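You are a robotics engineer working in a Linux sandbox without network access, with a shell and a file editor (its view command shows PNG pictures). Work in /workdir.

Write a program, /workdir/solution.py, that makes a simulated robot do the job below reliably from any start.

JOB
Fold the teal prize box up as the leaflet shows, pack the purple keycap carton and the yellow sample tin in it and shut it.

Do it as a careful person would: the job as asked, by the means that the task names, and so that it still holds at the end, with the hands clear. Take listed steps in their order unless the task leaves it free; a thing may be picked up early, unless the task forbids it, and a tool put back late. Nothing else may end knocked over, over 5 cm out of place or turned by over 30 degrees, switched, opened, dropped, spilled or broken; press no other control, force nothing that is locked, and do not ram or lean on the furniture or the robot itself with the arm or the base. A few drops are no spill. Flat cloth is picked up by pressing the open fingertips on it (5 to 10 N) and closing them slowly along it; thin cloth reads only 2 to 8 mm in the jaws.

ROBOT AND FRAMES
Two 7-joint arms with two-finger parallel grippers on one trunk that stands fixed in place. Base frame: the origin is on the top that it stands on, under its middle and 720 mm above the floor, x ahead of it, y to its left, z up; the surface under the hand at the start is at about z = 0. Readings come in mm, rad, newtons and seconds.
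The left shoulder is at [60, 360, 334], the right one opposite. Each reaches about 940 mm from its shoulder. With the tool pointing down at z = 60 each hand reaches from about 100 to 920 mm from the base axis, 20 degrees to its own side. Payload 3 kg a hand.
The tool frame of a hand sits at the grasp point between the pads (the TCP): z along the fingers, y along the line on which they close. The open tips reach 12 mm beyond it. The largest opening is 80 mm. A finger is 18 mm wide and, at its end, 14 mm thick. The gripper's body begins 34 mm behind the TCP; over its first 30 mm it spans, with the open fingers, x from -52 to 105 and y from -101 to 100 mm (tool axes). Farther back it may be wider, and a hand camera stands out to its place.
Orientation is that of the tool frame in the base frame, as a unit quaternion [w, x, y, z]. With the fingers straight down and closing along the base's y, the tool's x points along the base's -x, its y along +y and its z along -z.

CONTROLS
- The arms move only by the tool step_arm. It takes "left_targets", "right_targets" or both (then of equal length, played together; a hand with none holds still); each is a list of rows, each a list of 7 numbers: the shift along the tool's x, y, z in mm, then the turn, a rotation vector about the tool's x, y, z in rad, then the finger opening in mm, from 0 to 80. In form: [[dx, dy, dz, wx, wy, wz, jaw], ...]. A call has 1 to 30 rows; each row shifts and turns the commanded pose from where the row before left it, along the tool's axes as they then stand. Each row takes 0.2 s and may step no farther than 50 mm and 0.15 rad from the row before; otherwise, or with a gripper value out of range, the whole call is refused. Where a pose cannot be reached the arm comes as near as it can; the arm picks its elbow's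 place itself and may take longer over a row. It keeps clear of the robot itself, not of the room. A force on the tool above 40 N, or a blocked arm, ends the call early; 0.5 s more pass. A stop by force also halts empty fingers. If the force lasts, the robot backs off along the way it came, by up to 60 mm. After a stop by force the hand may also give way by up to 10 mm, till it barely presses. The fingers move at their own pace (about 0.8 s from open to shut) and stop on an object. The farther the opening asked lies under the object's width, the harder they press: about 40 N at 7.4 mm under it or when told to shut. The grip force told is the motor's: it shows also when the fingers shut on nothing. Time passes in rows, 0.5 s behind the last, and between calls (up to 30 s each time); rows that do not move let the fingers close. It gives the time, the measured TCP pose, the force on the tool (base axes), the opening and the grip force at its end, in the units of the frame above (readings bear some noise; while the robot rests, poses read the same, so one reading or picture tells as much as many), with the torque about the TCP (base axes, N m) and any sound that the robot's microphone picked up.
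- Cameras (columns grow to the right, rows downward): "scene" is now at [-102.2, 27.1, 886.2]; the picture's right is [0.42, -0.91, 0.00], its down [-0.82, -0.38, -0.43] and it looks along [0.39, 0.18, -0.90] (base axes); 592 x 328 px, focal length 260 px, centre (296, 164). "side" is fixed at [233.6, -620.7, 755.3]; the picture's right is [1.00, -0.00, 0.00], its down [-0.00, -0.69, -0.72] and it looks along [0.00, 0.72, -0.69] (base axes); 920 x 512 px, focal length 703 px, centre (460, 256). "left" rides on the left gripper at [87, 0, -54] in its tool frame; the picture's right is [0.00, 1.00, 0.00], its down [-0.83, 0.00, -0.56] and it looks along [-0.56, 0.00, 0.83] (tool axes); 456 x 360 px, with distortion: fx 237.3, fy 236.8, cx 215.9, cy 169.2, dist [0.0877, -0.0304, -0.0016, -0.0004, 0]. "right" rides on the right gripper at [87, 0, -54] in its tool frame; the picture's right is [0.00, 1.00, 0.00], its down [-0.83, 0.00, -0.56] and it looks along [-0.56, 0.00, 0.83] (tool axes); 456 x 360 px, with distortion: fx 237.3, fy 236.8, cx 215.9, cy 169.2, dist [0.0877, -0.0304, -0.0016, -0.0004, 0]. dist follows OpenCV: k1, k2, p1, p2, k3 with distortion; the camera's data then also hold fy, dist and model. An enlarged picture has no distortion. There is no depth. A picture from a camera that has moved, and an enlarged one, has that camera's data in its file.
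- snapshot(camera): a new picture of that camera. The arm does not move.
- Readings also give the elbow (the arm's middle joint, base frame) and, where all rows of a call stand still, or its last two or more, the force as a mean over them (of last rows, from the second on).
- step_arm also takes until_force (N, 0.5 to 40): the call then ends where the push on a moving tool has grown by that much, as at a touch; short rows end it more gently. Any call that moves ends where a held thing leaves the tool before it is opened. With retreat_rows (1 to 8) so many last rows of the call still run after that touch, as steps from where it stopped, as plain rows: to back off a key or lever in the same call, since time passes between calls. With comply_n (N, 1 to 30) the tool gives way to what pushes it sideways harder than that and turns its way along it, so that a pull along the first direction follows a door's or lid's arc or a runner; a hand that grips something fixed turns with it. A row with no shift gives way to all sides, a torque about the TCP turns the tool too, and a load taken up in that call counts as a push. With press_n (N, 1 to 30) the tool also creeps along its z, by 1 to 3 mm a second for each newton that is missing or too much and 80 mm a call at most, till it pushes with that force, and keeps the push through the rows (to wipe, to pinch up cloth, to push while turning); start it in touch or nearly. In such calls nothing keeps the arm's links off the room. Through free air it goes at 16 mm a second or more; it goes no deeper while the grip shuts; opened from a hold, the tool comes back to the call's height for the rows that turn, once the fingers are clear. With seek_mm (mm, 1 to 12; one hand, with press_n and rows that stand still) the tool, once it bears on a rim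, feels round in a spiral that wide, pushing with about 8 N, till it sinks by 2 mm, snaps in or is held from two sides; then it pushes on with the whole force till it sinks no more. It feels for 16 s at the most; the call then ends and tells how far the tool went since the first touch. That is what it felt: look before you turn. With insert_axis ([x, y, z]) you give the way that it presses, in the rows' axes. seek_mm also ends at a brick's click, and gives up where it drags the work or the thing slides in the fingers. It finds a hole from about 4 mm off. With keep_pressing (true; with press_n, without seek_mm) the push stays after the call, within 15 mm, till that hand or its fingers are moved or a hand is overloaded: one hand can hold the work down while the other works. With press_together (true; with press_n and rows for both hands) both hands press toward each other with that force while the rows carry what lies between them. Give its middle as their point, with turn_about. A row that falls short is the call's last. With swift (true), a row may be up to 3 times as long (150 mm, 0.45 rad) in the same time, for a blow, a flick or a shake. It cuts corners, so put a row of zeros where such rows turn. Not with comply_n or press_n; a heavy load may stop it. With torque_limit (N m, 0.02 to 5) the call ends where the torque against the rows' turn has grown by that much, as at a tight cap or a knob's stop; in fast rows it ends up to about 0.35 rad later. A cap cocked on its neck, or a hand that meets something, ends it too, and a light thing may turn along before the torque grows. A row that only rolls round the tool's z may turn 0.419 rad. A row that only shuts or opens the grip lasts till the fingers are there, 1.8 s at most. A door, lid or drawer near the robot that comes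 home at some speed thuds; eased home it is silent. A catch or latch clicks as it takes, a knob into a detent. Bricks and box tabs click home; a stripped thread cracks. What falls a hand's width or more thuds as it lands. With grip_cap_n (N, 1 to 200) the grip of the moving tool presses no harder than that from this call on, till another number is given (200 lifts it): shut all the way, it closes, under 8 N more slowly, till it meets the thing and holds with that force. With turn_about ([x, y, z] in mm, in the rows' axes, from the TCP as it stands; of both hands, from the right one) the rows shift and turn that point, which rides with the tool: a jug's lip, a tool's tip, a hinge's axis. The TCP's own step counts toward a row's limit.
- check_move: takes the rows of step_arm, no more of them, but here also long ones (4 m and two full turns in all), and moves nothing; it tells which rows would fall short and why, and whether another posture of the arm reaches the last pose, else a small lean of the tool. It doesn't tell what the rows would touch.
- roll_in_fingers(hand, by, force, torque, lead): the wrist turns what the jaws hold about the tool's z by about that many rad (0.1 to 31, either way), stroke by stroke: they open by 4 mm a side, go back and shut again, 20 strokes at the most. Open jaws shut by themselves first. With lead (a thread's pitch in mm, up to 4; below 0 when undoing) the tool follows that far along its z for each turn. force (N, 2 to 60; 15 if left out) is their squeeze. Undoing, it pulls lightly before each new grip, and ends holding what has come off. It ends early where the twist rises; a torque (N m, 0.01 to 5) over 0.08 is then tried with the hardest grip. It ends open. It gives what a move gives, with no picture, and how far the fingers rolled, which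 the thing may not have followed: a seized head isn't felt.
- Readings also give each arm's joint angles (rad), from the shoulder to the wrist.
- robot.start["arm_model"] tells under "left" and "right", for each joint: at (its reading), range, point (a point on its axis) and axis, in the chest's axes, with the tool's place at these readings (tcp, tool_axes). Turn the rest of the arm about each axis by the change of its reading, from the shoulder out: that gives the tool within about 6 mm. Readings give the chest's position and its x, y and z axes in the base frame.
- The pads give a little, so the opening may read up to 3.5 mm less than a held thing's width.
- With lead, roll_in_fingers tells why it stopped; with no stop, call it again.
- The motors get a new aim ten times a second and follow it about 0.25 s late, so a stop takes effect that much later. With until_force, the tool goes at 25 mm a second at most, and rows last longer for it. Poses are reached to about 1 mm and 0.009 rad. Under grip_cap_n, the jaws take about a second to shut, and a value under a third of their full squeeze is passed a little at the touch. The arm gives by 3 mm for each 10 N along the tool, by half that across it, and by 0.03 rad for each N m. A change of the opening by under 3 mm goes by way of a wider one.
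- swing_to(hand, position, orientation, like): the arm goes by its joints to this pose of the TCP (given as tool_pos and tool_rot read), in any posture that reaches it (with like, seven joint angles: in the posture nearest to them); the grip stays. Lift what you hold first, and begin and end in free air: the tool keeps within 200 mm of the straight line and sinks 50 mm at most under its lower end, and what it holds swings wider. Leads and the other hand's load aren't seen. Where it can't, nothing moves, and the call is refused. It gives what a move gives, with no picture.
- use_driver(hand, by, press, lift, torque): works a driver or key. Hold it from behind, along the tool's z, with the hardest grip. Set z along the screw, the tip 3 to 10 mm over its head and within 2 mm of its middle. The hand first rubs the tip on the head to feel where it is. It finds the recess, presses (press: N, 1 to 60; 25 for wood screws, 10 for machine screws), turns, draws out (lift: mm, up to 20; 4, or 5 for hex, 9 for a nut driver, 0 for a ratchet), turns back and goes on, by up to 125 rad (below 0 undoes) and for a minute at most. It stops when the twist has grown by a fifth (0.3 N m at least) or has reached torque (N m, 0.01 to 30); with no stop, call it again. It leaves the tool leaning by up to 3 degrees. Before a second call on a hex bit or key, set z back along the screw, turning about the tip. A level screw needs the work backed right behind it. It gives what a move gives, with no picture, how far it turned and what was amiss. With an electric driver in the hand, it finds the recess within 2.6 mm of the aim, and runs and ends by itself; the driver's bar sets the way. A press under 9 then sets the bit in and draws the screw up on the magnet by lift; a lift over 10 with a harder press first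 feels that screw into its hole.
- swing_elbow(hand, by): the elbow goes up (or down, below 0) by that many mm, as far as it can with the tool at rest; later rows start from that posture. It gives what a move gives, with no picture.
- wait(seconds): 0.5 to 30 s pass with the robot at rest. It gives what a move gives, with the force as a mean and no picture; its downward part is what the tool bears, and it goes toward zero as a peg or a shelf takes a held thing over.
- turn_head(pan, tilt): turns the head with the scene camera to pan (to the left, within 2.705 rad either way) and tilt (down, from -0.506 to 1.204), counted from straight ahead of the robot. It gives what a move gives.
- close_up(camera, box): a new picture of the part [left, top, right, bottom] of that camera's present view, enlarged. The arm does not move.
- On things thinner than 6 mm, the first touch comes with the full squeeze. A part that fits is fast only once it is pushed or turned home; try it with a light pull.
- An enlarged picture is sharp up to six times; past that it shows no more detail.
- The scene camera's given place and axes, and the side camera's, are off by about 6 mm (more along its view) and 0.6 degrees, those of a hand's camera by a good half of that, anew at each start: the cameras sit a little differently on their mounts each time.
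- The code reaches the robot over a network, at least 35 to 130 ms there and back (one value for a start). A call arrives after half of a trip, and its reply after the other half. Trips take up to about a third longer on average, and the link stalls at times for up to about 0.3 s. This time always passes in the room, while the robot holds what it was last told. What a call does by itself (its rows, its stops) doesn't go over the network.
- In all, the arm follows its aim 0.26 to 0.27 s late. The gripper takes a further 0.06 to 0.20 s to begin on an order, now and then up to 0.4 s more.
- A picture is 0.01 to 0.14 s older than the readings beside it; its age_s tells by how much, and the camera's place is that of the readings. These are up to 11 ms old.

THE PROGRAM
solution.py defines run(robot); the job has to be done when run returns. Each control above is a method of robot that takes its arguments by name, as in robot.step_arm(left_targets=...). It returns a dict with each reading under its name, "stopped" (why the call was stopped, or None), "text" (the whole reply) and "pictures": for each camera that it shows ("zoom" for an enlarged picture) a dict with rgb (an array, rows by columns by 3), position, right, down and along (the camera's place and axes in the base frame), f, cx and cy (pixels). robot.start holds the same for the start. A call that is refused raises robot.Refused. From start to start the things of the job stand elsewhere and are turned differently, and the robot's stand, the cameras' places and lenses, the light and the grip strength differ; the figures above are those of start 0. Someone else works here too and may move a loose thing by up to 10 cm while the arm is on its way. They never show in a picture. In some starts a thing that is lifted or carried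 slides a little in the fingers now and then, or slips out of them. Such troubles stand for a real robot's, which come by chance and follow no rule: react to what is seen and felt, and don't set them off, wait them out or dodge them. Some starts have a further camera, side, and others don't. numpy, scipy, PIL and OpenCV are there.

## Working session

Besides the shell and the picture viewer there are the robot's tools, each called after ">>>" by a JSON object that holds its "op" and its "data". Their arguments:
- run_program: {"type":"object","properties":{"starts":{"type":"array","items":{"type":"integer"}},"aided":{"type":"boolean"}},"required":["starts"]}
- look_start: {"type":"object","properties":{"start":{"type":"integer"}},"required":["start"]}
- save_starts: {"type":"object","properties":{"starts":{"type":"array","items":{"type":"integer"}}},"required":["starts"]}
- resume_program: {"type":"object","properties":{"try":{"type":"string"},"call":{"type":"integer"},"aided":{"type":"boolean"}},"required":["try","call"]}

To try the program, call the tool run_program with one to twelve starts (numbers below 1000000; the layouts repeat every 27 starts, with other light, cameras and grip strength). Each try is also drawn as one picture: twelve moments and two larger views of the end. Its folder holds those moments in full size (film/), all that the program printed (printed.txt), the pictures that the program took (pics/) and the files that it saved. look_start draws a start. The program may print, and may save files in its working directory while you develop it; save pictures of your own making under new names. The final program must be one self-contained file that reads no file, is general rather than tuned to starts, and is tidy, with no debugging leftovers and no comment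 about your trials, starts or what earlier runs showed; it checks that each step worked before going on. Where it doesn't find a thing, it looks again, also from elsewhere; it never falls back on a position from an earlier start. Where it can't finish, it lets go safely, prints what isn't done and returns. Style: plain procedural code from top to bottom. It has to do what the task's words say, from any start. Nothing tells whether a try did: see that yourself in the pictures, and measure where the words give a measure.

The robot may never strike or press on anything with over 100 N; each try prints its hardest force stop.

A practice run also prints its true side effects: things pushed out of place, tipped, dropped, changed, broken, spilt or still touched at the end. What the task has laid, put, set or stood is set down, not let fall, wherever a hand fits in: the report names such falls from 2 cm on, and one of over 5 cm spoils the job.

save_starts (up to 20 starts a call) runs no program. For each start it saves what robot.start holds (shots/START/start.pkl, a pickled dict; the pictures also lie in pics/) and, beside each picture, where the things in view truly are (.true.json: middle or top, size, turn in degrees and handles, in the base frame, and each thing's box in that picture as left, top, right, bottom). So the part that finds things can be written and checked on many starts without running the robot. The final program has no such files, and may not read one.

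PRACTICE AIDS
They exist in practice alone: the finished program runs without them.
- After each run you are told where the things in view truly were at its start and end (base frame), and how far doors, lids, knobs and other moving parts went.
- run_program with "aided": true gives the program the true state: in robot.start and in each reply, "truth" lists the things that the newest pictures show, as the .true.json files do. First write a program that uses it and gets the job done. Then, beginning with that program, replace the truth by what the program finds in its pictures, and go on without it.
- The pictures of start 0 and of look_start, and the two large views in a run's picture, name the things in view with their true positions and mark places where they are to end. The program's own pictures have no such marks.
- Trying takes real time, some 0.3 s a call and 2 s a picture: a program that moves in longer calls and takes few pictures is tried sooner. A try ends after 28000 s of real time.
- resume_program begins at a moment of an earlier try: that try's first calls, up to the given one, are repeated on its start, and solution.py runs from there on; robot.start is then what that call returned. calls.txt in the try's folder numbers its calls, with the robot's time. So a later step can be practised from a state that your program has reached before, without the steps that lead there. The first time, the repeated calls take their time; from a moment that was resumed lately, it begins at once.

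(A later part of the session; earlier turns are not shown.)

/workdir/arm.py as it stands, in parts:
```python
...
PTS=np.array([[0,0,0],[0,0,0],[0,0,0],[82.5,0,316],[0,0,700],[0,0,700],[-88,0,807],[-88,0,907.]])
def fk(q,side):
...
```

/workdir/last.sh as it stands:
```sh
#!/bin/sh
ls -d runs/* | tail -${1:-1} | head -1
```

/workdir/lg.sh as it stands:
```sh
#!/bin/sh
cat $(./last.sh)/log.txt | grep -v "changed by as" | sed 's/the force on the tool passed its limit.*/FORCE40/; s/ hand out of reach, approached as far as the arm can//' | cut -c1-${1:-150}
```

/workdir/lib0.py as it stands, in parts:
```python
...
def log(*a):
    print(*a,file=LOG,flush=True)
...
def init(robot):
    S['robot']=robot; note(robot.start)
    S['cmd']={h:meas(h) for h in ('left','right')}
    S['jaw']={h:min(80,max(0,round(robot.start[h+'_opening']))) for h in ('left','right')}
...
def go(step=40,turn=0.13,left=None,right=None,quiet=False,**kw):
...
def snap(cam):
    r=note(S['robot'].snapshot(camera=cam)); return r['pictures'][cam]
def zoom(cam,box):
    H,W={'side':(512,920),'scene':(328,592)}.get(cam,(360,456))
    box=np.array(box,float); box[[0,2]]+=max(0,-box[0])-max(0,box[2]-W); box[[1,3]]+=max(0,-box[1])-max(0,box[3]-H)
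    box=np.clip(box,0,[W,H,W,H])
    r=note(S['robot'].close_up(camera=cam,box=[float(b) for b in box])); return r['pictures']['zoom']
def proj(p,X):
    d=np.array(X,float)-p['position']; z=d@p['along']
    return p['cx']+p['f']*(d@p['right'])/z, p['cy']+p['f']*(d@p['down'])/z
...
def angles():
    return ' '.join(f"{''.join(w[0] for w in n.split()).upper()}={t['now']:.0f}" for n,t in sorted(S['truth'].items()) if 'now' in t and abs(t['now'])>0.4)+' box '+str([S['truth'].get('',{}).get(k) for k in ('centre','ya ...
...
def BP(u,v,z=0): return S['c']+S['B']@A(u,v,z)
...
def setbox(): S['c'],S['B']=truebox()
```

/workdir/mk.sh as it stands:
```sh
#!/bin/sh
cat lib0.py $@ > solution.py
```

>>> {"op": "run_program", "data": {"starts": [24], "aided": true}}

```text
start 24: the program ran to its end; ended at 100 s after 50 calls; force stops 1, the hardest at 46 N; side effects: none; picture: runs/022_start24/film.png
truly, at the start (base frame, mm): teal prize box middle [197.0, -72.0, 2.0], turned -91.0 degrees; purple keycap carton middle [146.0, 222.0, 16.0], turned -114.0 degrees; teal prize box inside top [198.0, -72.0, 3.0], turned -91.0 degrees; yellow sample tin middle [114.0, 147.0, 16.0], turned -114.0 degrees; leaflet middle [620.0, -65.0, 133.0], turned -90.0 degrees; orange t-shirt middle [358.0, 368.0, 28.0]; teal prize box lid flap middle [491.0, -77.0, 2.0], turned to -0.0 degrees (shut 90.0, open 0.0); teal prize box left lid wing middle [403.0, 30.0, 2.0], turned to 0.0 degrees (shut 90.0, open 0.0); teal prize box lid middle [398.0, -75.0, 2.0], turned to 0.0 degrees (shut 90.0, open 0.0); teal prize box left back ear middle [301.0, 42.0, 2.0], turned to 0.0 degrees (shut 90.0, open 0.0); teal prize box right lid wing middle [399.0, -181.0, 2.0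], turned to 0.0 degrees (shut 90.0, open 0.0); teal prize box back wall middle [300.0, -74.0, 2.0], turned to 0.0 degrees (shut 90.0, open 0.0); teal prize box right back ear middle [297.0, -189.0, 2.0], turned to 0.0 degrees (shut 90.0, open 0.0)
truly, at the end (base frame, mm): teal prize box middle [192.0, -86.0, 2.0], turned -92.0 degrees; purple keycap carton middle [146.0, 222.0, 16.0], turned -114.0 degrees; teal prize box inside top [194.0, -86.0, 3.0], turned -92.0 degrees; yellow sample tin middle [114.0, 147.0, 16.0], turned -114.0 degrees; teal prize box right side middle [189.0, -202.0, 2.0], turned to 0.1 degrees (shut 90.0, open 0.0); teal prize box right back ear middle [291.0, -205.0, 2.0], turned to 0.1 degrees (shut 90.0, open 0.0); teal prize box back wall middle [296.0, -89.0, 2.0], turned to 0.0 degrees (shut 90.0, open 0.0); teal prize box left side middle [196.0, 30.0, 2.0], turned to 0.1 degrees (shut 90.0, open 0.0); teal prize box front wall middle [89.0, -83.0, 2.0], turned to 0.0 degrees (shut 90.0, open 0.0); teal prize box left back ear middle [299.0, 26.0, 2.0], turned to 0.1 degrees (shut 90.0, open 0.0); teal prize box left front ear middle [94.0, 33.0, 2.0], turned to -0.0 degrees (shut 90.0, open 0.0); teal prize box wall top middle [59.0, -82.0, 2.0], turned to 0.0 degrees (shut 90.0, open 0.0); teal prize box right front ear middle [86.0, -199.0, 2.0], turned to 0.0 degrees (shut 90.0, open 0.0); teal prize box right lid wing middle [393.0, -198.0, 2.0], turned to 0.0 degrees (shut 90.0, open 0.0); teal prize box inner wall middle [30.0, -81.0, 2.0], turned to -0.0 degrees (shut 90.0, open 0.0); teal prize box lid middle [394.0, -93.0, 2.0], turned to -0.0 degrees (shut 90.0, open 0.0)
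truly, parts that move: teal prize box lid flap turns from 90 (shut) to 0 (open) degrees: -0 at the start, -0 to -0 on the way, -0 at the end; teal prize box left lid wing turns from 90 (shut) to 0 (open) degrees: 0 at the start, 0 to 0 on the way, 0 at the end; teal prize box lid turns from 90 (shut) to 0 (open) degrees: 0 at the start, -0.1 to 0 on the way, -0 at the end; teal prize box left back ear turns from 90 (shut) to 0 (open) degrees: 0 at the start, 0 to 0.1 on the way, 0.1 at the end; teal prize box right lid wing turns from 90 (shut) to 0 (open) degrees: 0 at the start, 0 to 0 on the way, 0 at the end; teal prize box back wall turns from 90 (shut) to 0 (open) degrees: 0 at the start, 0 to 0.1 on the way, 0 at the end; teal prize box right back ear turns from 90 (shut) to 0 (open) degrees: 0 at the start, 0 to 0.1 on the way, 0.1 at the end; teal prize box right side turns from 90 (shut) to 0 (open) degrees: -0 at the start, -0 to 0.1 on the way, 0.1 at the end
```

```bash
cd /workdir; ./lg.sh
```

```text
 box [[197.0, -72.0, 2.0], -91.0, 0]
   TRUE  box [[197.0, -72.0, 2.0], -91.0, 0]
t4 r [ 40.7  40.3 139.8] e [0. 0. 0.] 0.000 F [0.2 0.3 0.3] j 80.1 0.0  ['right: row 13 (row 13: joint 4 at its end (1 is at the shoulder); short by 2
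t10 r [49.2 18.2 17.1] e [ 0.  -1.8  0. ] 0.008 F [-1.3 -3.2 25. ] j 80.1 0.0  
t18 l [-157.5   31.4   13. ] e [-1.9  1.4 -0.6] 0.006 F [ 0.1 -0.4 -0.2] j 0.0 25.5  
   edge off 0.07036855699833769 height 1.4000000000000004
t22 l [-151.5   30.7   12.8] e [-2.8  0.7 -0.4] 0.005 F [-5.3  0.3  1.3] j 0.0 25.3  
t24 l [-148.    30.5   25.4] e [-0.9  0.5 -0.9] 0.005 F [ 0.3 -0.1  0.6] j 0.0 24.8  
         box [[197.0, -72.0, 2.0], -91.0, 0]
t26 l [-136.7   31.2   48.1] e [-2.4  1.2 -0.6] 0.007 F [-4.2  0.7 -2.2] j 0.0 25.0  
         box [[197.0, -72.0, 2.0], -91.0, 0]
t29 l [-154.8   30.3   16.7] e [-1.5  0.3  0.1] 0.006 F [0.1 1.6 0.7] j 0.0 25.2  
         box [[197.0, -72.0, 2.0], -91.0, 0]
t32 l [-133.7   30.5   39.7] e [-1.8  0.5 -0.9] 0.007 F [-4.4 -0.4 -1.9] j 0.0 24.8  
         box [[197.0, -72.0, 2.0], -91.0, 0]
t34 l [-116.    29.7   46. ] e [-12.6  -0.3  -4.4] 0.018 F [-32.8  -2.1 -12.8] j 0.0 24.6  
         box [[195.0, -77.0, 2.0], -91.0, 0]
t35 l [-113.5   29.5   46.2] e [0. 0. 0.] 0.000 F [0.6 0.  0.5] j 0.0 24.7 STOP row 2 (right hand): FORCE40
         box [[194.0, -81.0, 2.0], -92.0, 0]
t38 l [-123.7   30.    50.4] e [-0.1  0.   0.2] 0.011 F [-0.3 -0.  -0.4] j 0.0 25.0  
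         box [[192.0, -86.0, 2.0], -92.0, 0]
t43 r [222.3 151.2 171.3] e [0. 0. 0.] 0.000 F [0.7 0.5 0. ] j 80.1 0.1  ['right: row 6 (row 6: joint 5, 6 at its end (1 is at the shoulder); short by
   TRUE  box [[192.0, -86.0, 2.0], -92.0, 0]
t53 l [-96.3  31.3  38.3] e [ 0.7  1.3 -1.7] 0.011 F [-0.5  0.1  0.2] j 0.0 14.2  
       pinched  box [[192.0, -86.0, 2.0], -92.0, 0]
t56 l [-177.9   32.8   41.1] e [-1.1  1.   0.6] 0.012 F [-0.4 -0.2  0.4] j 0.0 13.2  
       carried  box [[192.0, -86.0, 2.0], -92.0, 0]
       let go  box [[192.0, -86.0, 2.0], -92.0, 0]
   TRUE  box [[192.0, -86.0, 2.0], -92.0, 0]
t68 l [-24.7  21.4  17.3] e [-0.1  1.4  0. ] 0.010 F [-4.4 -3.8 24.8] j 78.0 0.1  
t71 r [157.2  45.2  51.2] e [0. 0. 0.] 0.000 F [0.8 0.2 0.2] j 0.0 24.8  ["right: row 7 (row 7: the arm would meet the robot's body; short by 7.0 mm a
t72 r [153.6  47.9  27.4] e [0. 0. 0.] 0.000 F [ 0.2 -0.2  0.4] j 0.0 24.5  ['right: row 2 (row 2: joint 1, 4, 6 at its end (1 is at the shoulder); sh
t80 r [156.7  46.1  19.3] e [1.1 1.1 4. ] 0.019 F [-0.2 -0.  -0.1] j 0.0 23.9  
t84 r [146.7  46.1  20.5] e [1.1 1.1 6.2] 0.018 F [-0.4  0.4 -0.1] j 0.0 23.9  
   edge off -4.921158800572534 height 6.4
t85 r [146.7  46.2  20.5] e [0. 0. 0.] 0.000 F [1.1 0.1 0.2] j 0.0 24.1  ['right: row 1 (row 1: joint 1, 4, 6 at its end (1 is at the shoulder); short
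t86 r [145.5  46.   19.5] e [0. 0. 0.] 0.000 F [-0.4  0.1 -0.1] j 0.0 24.2  ['right: row 1 (row 1: joint 1, 4, 6 at its end (1 is at the shoulder); sh
         box [[192.0, -87.0, 2.0], -92.0, 0]
t88 r [128.2  45.3  48.8] e [-0.   0.3 -0. ] 0.000 F [0.8 0.1 0. ] j 0.0 24.3  
         box [[192.0, -87.0, 2.0], -92.0, 0]
t91 r [148.1  44.9  18.6] e [-0.2 -0.1  2. ] 0.000 F [ 0.7  0.1 -0.3] j 0.0 24.7  
         box [[192.0, -87.0, 2.0], -92.0, 0]
t93 r [126.4  45.4  39.8] e [-0.4  0.4 -0.8] 0.000 F [ 0.  -0.2  0.1] j 0.0 24.5  
         box [[192.0, -87.0, 2.0], -92.0, 0]
t96 r [100.   45.8  52.3] e [1.6 0.8 1.9] 0.010 F [ 0.2 -0.1 -0.1] j 0.0 24.5  
         box [[192.0, -87.0, 2.0], -92.0, 0]
t96 r [100.1  45.9  52.3] e [0. 0. 0.] 0.000 F [-0.5 -0.7  0.7] j 0.0 24.4  ['right: row 1 (row 1: joint 1, 6 at its end (1 is at the shoulder); short
         box [[192.0, -87.0, 2.0], -92.0, 0]
t97 r [98.5 46.6 52.5] e [0. 0. 0.] 0.000 F [ 0.4 -0.4 -0.4] j 0.0 24.2  ['right: row 1 (row 1: joint 1, 6 at its end (1 is at the shoulder); short by
         box [[192.0, -87.0, 2.0], -92.0, 0]
   TRUE  box [[192.0, -86.0, 2.0], -92.0, 0]
```

```bash
cd /workdir
cat > ov.py <<'E'
from arm import *
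import pickle,cv2,sys
SPH=[(0,0,-75,0,58),(0,0,-25,0,60),(0,0,0,-110,60),(0,0,0,-175,62),
(1,0,25,0,60),(1,0,75,0,58),(1,0,0,110,58),(1,0,0,170,58),
(2,0,0,220,58),(2,30,20,270,55),(2,82,60,316,54),(2,82,15,316,54),
(3,82,-15,316,54),(3,82,-60,316,54),(3,25,-10,375,55),(3,0,0,420,56),
(4,0,0,475,56),(4,0,45,530,45),(4,0,75,585,35),(4,0,85,640,35),(4,0,80,700,48),(4,0,35,700,48),
(5,0,-9,700,48),(5,-45,0,700,45),(5,-85,0,665,45),(5,-88,0,720,45),(6,-88,0,770,45)]
SPH=np.array(SPH,float)
def balls(q,s):
    p,R,P,Ax,Rs=fk(q,s)
    return np.stack([P[...,int(k),:]+Rs[int(k)]@(c-PTS[int(k)]) for k,c in zip(SPH[:,0],SPH[:,1:4])],-2)
if __name__=='__main__':
    out=[]
    for st,cam in ((24,'side'),(16,'side'),(15,'scene'),(5,'scene')):
        d=pickle.load(open(f'shots/{st}/start.pkl','rb')); c=d['pictures'][cam]; im=c['rgb'][...,::-1].copy(); k=920/im.shape[1]; im=cv2.resize(im,(920,512))
        for h,s in(('left',1),('right',-1)):
            for X,r in zip(balls(np.array(d[h+'_joint angles']),s),SPH[:,4]):
                e=X-c['position']; z=e@c['along']
                if z>100: cv2.circle(im,(int(k*(c['cx']+c['f']*e@c['right']/z)),int(k*(c['cy']+c['f']*e@c['down']/z))),int(k*c['f']*r/z),(0,0,255) if s>0 else (255,0,0),1)
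        out.append(im)
    cv2.imwrite('tmp/a.png',np.vstack([np.hstack(out[:2]),np.hstack(out[2:])]))
E
python3 ov.py
```

```text
(no output)
```

View /workdir/tmp/a.png

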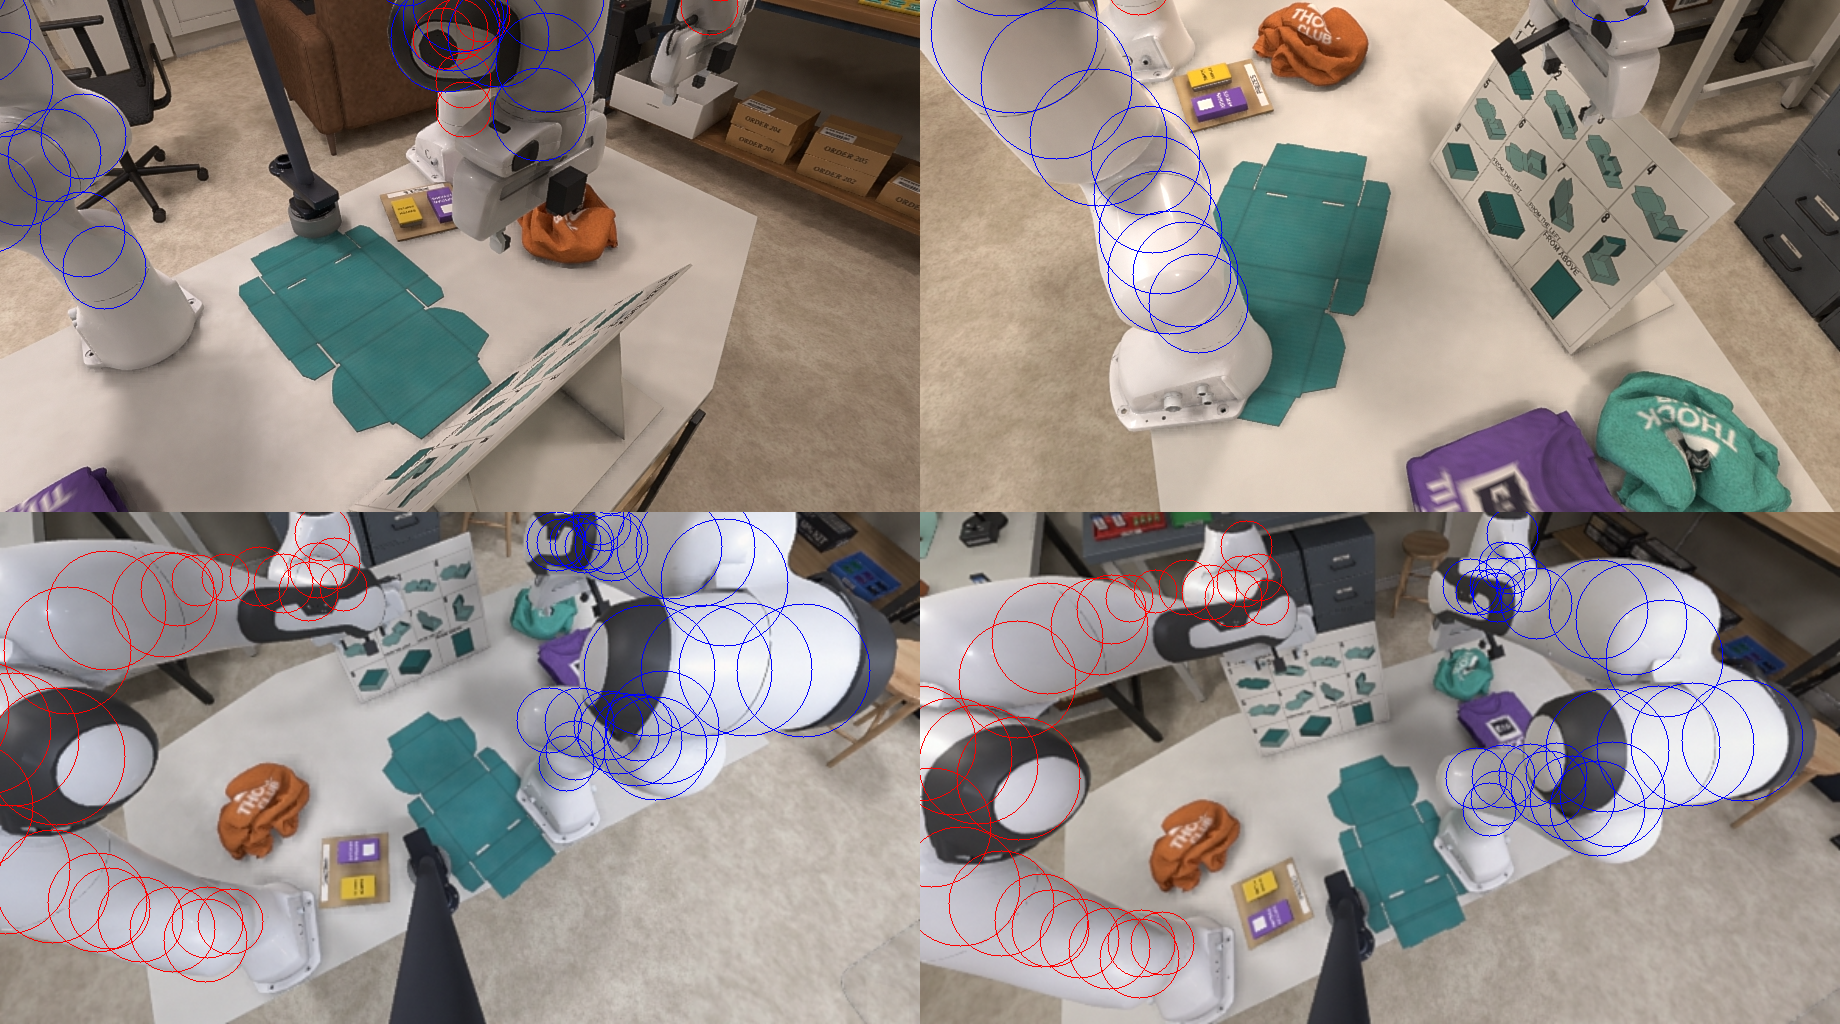

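```bash
cd /workdir; cat > k2.py <<'E'
import numpy as np
from scipy.spatial.transform import Rotation
UP = np.array([0., 0., 1.])
MIRROR = {'right': np.array([1., 1., 1.]), 'left': np.array([1., -1., 1.])}
SHOULDER = np.array([60., -360., 334.])
LOW = np.array([-2.862, -1.728, -2.862, 0.105, -2.862, -0.576, -3.648])
HIGH = np.array([2.862, 1.728, 2.862, 3.037, 2.862, 3.124, 2.077])
LINKS = np.array([[0, 0, 0], [0, 0, 0], [82.5, 0, 316], [-82.5, 0, 384], [0, 0, 0], [-88, 0, 107], [0, 0, 100.]])
BALLS = [np.array(b, float) for b in (
    [(0, -70, 0, 62), (0, -15, 0, 62)],
    [(0, 70, 0, 62), (0, 0, 105, 60), (0, 0, 170, 60)],
    [(0, 0, 230, 60), (40, 25, 280, 56), (82, 55, 316, 56)],
    [(0, -55, 0, 56), (-45, -20, 50, 58), (-82, 0, 105, 58)],
    [(0, 0, -220, 57), (0, 35, -165, 48), (0, 70, -110, 40), (0, 82, -58, 40), (0, 80, 0, 50), (0, 30, 0, 50)],
    [(0, -8, 0, 48), (-45, 0, 0, 48), (-86, 0, -36, 47), (-88, 0, 20, 47)],
    [(0, 0, -38, 48), (0, 0, 5, 46), (0, -70, 40, 38), (0, -30, 38, 38), (0, 30, 38, 38), (0, 70, 40, 38),
     (90, 0, 40, 27), (55, 0, 12, 24), (-41, 0, 38, 25), (0, -22, 82, 24), (0, 22, 82, 24), (0, 0, 100, 15)])]
RADII = np.concatenate([b[:, 3] for b in BALLS])


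def spin(R, a, about_z):
    c, s = np.cos(a)[..., None], np.sin(a)[..., None]
    x, y, z = R[..., 0], R[..., 1], R[..., 2]
    return np.stack([c * x + s * y, c * y - s * x, z] if about_z else [c * x - s * z, y, c * z + s * x], -1)


def chain(hand, q):
    m = MIRROR[hand]
    R = np.broadcast_to(np.eye(3), q.shape[:-1] + (3, 3))
    p = np.broadcast_to(SHOULDER, q.shape[:-1] + (3,))
    joints, axes, balls = [], [], []
    for i in range(7):
        joints.append(p)
        axes.append(R[..., 1 if i % 2 else 2])
        R = spin(R, q[..., i], i % 2 == 0)
        balls.append(p[..., None, :] + BALLS[i][:, :3] @ R.swapaxes(-1, -2))
        p = p + R @ LINKS[i]
    axes = np.stack(axes, -2) * m
    lever = (p[..., None, :] - np.stack(joints, -2)) * m / 1000
    jac = np.concatenate([np.cross(axes, lever), axes], -1).swapaxes(-1, -2) * m[1]
    return p * m, R * m * m[:, None], np.concatenate(balls, -2) * m, jac


def posture(hand, p, R, twist):
    m = MIRROR[hand]
    R = R * m * m[:, None]
    d = p * m - 207 * R[..., 2] - SHOULDER
    q7 = np.arctan2((d * R[..., 1]).sum(-1), -(d * R[..., 0]).sum(-1)) + twist
    q7 = (q7 + 1.25 * np.pi) % (2 * np.pi) - 1.25 * np.pi
    R6 = spin(R, -q7, True)
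    w = np.einsum('...i,...ij->...j', d + 88 * R6[..., 0], R6)
    bend = ((w * w).sum(-1) - 326.59 ** 2 - 392.76 ** 2) / (2 * 326.59 * 392.76)
    q4 = 0.467 + np.arccos(np.clip(bend, -1, 1))
    wx = 82.5 * np.cos(q4) - 316 * np.sin(q4) - 82.5
    wz = 82.5 * np.sin(q4) + 316 * np.cos(q4) + 384
    q5 = np.arcsin(np.clip(-w[..., 1] / wx, -1, 1))
    q6 = (np.arctan2(np.cos(q5) * wx, wz) - np.arctan2(w[..., 0], w[..., 2]) + 2) % (2 * np.pi) - 2
    R3 = spin(spin(spin(R6, -q6, False), -q5, True), -q4, False)
    options = [np.stack([np.arctan2(s * R3[..., 1, 2], s * R3[..., 0, 2]), s * np.arccos(np.clip(R3[..., 2, 2], -1, 1)),
                         np.arctan2(s * R3[..., 2, 1], -s * R3[..., 2, 0]), q4, q5, q6, q7], -1) for s in (1, -1)]
    wound = [np.abs(o[..., [0, 2]]).max(-1) for o in options]
    q = np.where((wound[0] <= wound[1])[..., None], *options)
    return np.where(((np.abs(bend) < 0.97) & (np.abs(q5) < 1.4))[..., None], q, 9.)


def slack(q):
    return np.minimum(q - LOW, HIGH - q).min(-1)


def follow(hand, q, p, R):
    for _ in range(3):
        p0, R0, _, jac = chain(hand, q)
        E = R @ R0.swapaxes(-1, -2)
        turn = 0.5 * np.stack([E[..., 2, 1] - E[..., 1, 2], E[..., 0, 2] - E[..., 2, 0], E[..., 1, 0] - E[..., 0, 1]], -1)
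        error = np.concatenate([(p - p0) / 1000, turn], -1)[..., None]
        q = q + (jac.swapaxes(-1, -2) @ np.linalg.solve(jac @ jac.swapaxes(-1, -2) + 1e-5 * np.eye(6), error))[..., 0]
    return q
E
python3 - <<'E'
from k2 import *
import time,pickle
np.set_printoptions(precision=2,suppress=True,linewidth=200)
d=pickle.load(open('shots/0/start.pkl','rb'))
for h in ('left','right'):
    q=np.array(d[h+'_joint angles']); p,R,b,J=chain(h,q); print(p,d[h+'_tool_pos'])
    for tw in (0,0.05,-0.05): q2=posture(h,p,R,tw); print(q,q2,np.abs(chain(h,q2)[0]-p).max(),np.abs(chain(h,q2)[1]-R).max())
    R2=Rotation.from_rotvec([.1,.1,.1]).as_matrix()@R; q3=follow(h,q,p+20,R2); print(chain(h,q3)[0]-p,np.abs(chain(h,q3)[1]-R2).max())
N=20000; P=np.random.rand(N,3)*300+[150,-150,0]; Rr=np.broadcast_to(R,(N,3,3))
t=time.time(); q=posture('left',P,Rr,np.zeros(N)); print((time.time()-t)/N*1e6,(slack(q)>0).mean())
t=time.time(); chain('left',q); print((time.time()-t)/N*1e6)
t=time.time(); follow('left',q,P,Rr); print((time.time()-t)/N*1e6)
for r in (150,180,200,220,240,260,280,300):
    print(r,[round(float(slack(posture('right',np.array([60+r,-360,15.]),R,np.radians(t)))),2) for t in (0,20,40,60,80,100,130,160,180)])
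E
```

```text
[503.92 444.19 315.04] [504.1, 444.2, 314.8]
[-0.18 -0.27 -0.01  2.41 -0.    1.   -0.18] [-0.19 -0.27  0.    2.41  0.    1.   -0.19] 0.002712720174599781 3.9063804274652725e-16
[-0.18 -0.27 -0.01  2.41 -0.    1.   -0.18] [ 0.02 -0.27 -0.2   2.41 -0.06  1.   -0.14] 0.002738854421920678 5.134781488891349e-16
[-0.18 -0.27 -0.01  2.41 -0.    1.   -0.18] [-0.4  -0.27  0.2   2.41  0.06  1.   -0.24] 0.002687345630647542 8.326672684688674e-16
[20. 20. 20.] 3.0374383980236175e-09
[617.24   1.27 262.58] [617.1, 1.0, 262.8]
[ 0.51  0.41  0.08  1.68 -0.04  1.05  0.6 ] [0.57 0.41 0.   1.68 0.   1.05 0.58] 0.0032291391902390387 2.220446049250313e-16
[ 0.51  0.41  0.08  1.68 -0.04  1.05  0.6 ] [ 0.42  0.42  0.18  1.68 -0.08  1.05  0.63] 0.003125554210782866 2.220446049250313e-16
[ 0.51  0.41  0.08  1.68 -0.04  1.05  0.6 ] [ 0.73  0.42 -0.18  1.68  0.08  1.05  0.53] 0.003335151221904198 1.1102230246251565e-16
[20. 20. 20.] 9.294274946891612e-08
2.3244142532348633 0.9644
25.16704797744751
35.450637340545654
150 [-0.26, -0.24, -0.19, -0.48, -0.9, -1.26, -1.0, -0.87, -0.85]
180 [-0.21, -0.19, -0.14, -0.28, -0.77, -1.23, -0.98, -0.91, -0.96]
200 [-0.17, -0.15, -0.09, -0.14, -0.67, -1.2, -0.98, -0.97, -1.03]
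220 [-0.12, -0.1, -0.05, -0.0, -0.55, -1.16, -0.98, -1.03, -1.09]
240 [-0.07, -0.05, 0.0, 0.08, -0.4, -1.11, -0.98, -1.08, -1.16]
260 [-0.02, -0.0, 0.05, 0.13, -0.2, -1.06, -0.99, -1.12, -1.22]
280 [0.03, 0.05, 0.11, 0.18, -7.27, -0.98, -1.01, -1.15, -1.27]
300 [0.08, 0.1, 0.16, 0.24, -7.27, -0.89, -1.03, -1.17, -1.33]
```

```bash
cd /workdir; cat > exp.py <<'E'
def run(robot):
    init(robot); setbox(); log(angles())
    go(left=[([350,560,330],None)],right=[([350,-560,330],None)],quiet=True)
    robot.turn_head(pan=-0.2,tilt=1.1)
    p=snap('scene')
    for v in (-140,-20,100,240):
        u0,v0=proj(p,BP(0,v,3)); zoom('scene',[u0-55,v0-30.5,u0+55,v0+30.5])
E
./mk.sh prim.py exp.py
```

```text
(no output)
```

>>> {"op": "run_program", "data": {"starts": [12], "aided": true}}

```text
start 12: the program ran to its end; ended at 5 s after 7 calls; force stops 0; side effects: none; picture: runs/023_start12/film.png
truly, at the start (base frame, mm): teal prize box middle [190.0, -155.0, 2.0], turned -60.0 degrees; purple keycap carton middle [29.0, 187.0, 16.0], turned 18.0 degrees; teal prize box inside top [192.0, -154.0, 3.0], turned -60.0 degrees; yellow sample tin middle [107.0, 211.0, 16.0], turned 18.0 degrees; leaflet middle [648.0, -129.0, 133.0], turned -90.0 degrees; teal prize box right lid wing middle [420.0, -145.0, 2.0], turned to 0.0 degrees (shut 90.0, open 0.0); teal prize box right back ear middle [337.0, -205.0, 2.0], turned to 0.0 degrees (shut 90.0, open 0.0); teal t-shirt middle [606.0, -589.0, 28.0]; folded purple t-shirt middle [371.0, -581.0, 31.0], turned -89.0 degrees; teal prize box lid flap middle [446.0, -9.0, 2.0], turned to -0.0 degrees (shut 90.0, open 0.0); folded purple t-shirt middle [364.0, -576.0, 10.0], turned -91.0 degrees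; teal prize box right side middle [248.0, -256.0, 2.0], turned to -0.0 degrees (shut 90.0, open 0.0); teal prize box lid middle [365.0, -55.0, 2.0], turned to 0.0 degrees (shut 90.0, open 0.0); teal prize box back wall middle [280.0, -104.0, 2.0], turned to 0.0 degrees (shut 90.0, open 0.0); teal prize box right front ear middle [159.0, -306.0, 2.0], turned to -0.0 degrees (shut 90.0, open 0.0); orange t-shirt middle [358.0, 369.0, 28.0]
truly, at the end (base frame, mm): teal prize box middle [190.0, -155.0, 2.0], turned -60.0 degrees; purple keycap carton middle [29.0, 187.0, 16.0], turned 18.0 degrees; teal prize box inside top [192.0, -154.0, 3.0], turned -60.0 degrees; yellow sample tin middle [107.0, 211.0, 16.0], turned 18.0 degrees; folded purple t-shirt middle [371.0, -581.0, 31.0], turned -89.0 degrees; folded purple t-shirt middle [364.0, -576.0, 10.0], turned -91.0 degrees; orange t-shirt middle [358.0, 369.0, 28.0]; teal t-shirt middle [606.0, -589.0, 28.0]
truly, parts that move: teal prize box right lid wing turns from 90 (shut) to 0 (open) degrees: 0 at the start, 0 to 0 on the way, 0 at the end; teal prize box right back ear turns from 90 (shut) to 0 (open) degrees: 0 at the start, 0 to 0 on the way, 0 at the end; teal prize box lid flap turns from 90 (shut) to 0 (open) degrees: -0 at the start, -0 to -0 on the way, -0 at the end; teal prize box right side turns from 90 (shut) to 0 (open) degrees: -0 at the start, -0 to -0 on the way, -0 at the end; teal prize box lid turns from 90 (shut) to 0 (open) degrees: 0 at the start, 0 to 0 on the way, 0 at the end; teal prize box back wall turns from 90 (shut) to 0 (open) degrees: 0 at the start, 0 to 0 on the way, 0 at the end; teal prize box right front ear turns from 90 (shut) to 0 (open) degrees: -0 at the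 start, -0 to -0 on the way, -0 at the end
```

```bash
cd /workdir; R=$(./last.sh); ls $R/pics; cat $R/pics/*4_zoom.json; python3 - <<E
import cv2,json,glob,numpy as np
fs=sorted(glob.glob('$R/pics/*zoom.png'))
a=np.radians(-61); 
import re
t=open('$R/log.txt').read(); m=re.search(r'\[\[([-\d.]+), ([-\d.]+), [\d.]+\], ([-\d.]+)',t); cx,cy,a=map(float,m.groups()); a=np.radians(a); print(cx,cy,a)
k=3.2; V,U=np.meshgrid(np.arange(-205,330,1/k),np.arange(-160,160,1/k))
X=np.stack([cx+U*np.cos(a)-V*np.sin(a),cy+U*np.sin(a)+V*np.cos(a),0*U+3],-1)
out=np.zeros(U.shape+(3,),np.uint8); best=np.full(U.shape,9.)
for f in fs:
    c=json.load(open(f[:-3]+'json')); im=cv2.imread(f); d=X-c['position']; z=d@c['along']
    x=c['cx']+c['f']*(d@c['right'])/z; y=c['cy']+c['f']*(d@c['down'])/z
    w=np.maximum(abs(x/296-1),abs(y/164-1)); r=cv2.remap(im,x.astype('f4')-.5,y.astype('f4')-.5,cv2.INTER_CUBIC); m=(w<best)&(w<1); out[m]=r[m]; best[m]=w[m]
out=np.clip(out*1.5,0,255).astype('u1')
for v in range(-200,330,20): cv2.line(out,(int((v+205)*k),0),(int((v+205)*k),12),(0,0,255)); cv2.putText(out,str(v),(int((v+205)*k)-12,26),0,.4,(0,0,255))
for u in range(-140,160,20): cv2.line(out,(0,int((u+160)*k)),(12,int((u+160)*k)),(0,0,255)); cv2.putText(out,str(u),(14,int((u+160)*k)+4),0,.4,(0,0,255))
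cv2.imwrite('tmp/a.png',out)
E
```

```text
000_left.json
000_left.png
000_right.json
000_right.png
000_scene.json
000_scene.png
000_side.json
000_side.png
003_scene.json
003_scene.png
004_zoom.json
004_zoom.png
005_zoom.json
005_zoom.png
006_zoom.json
006_zoom.png
007_zoom.json
007_zoom.png
{"position": [-94.7, -13.3, 886.1], "right": [-0.1995, -0.9799, 0.0], "down": [-0.8737, 0.1778, -0.4528], "along": [0.4437, -0.0903, -0.8916], "f": 1052.7, "cx": 86.8, "cy": -98.9, "age_s": 0.109}190.0 -155.0 -1.0471975511965976
```

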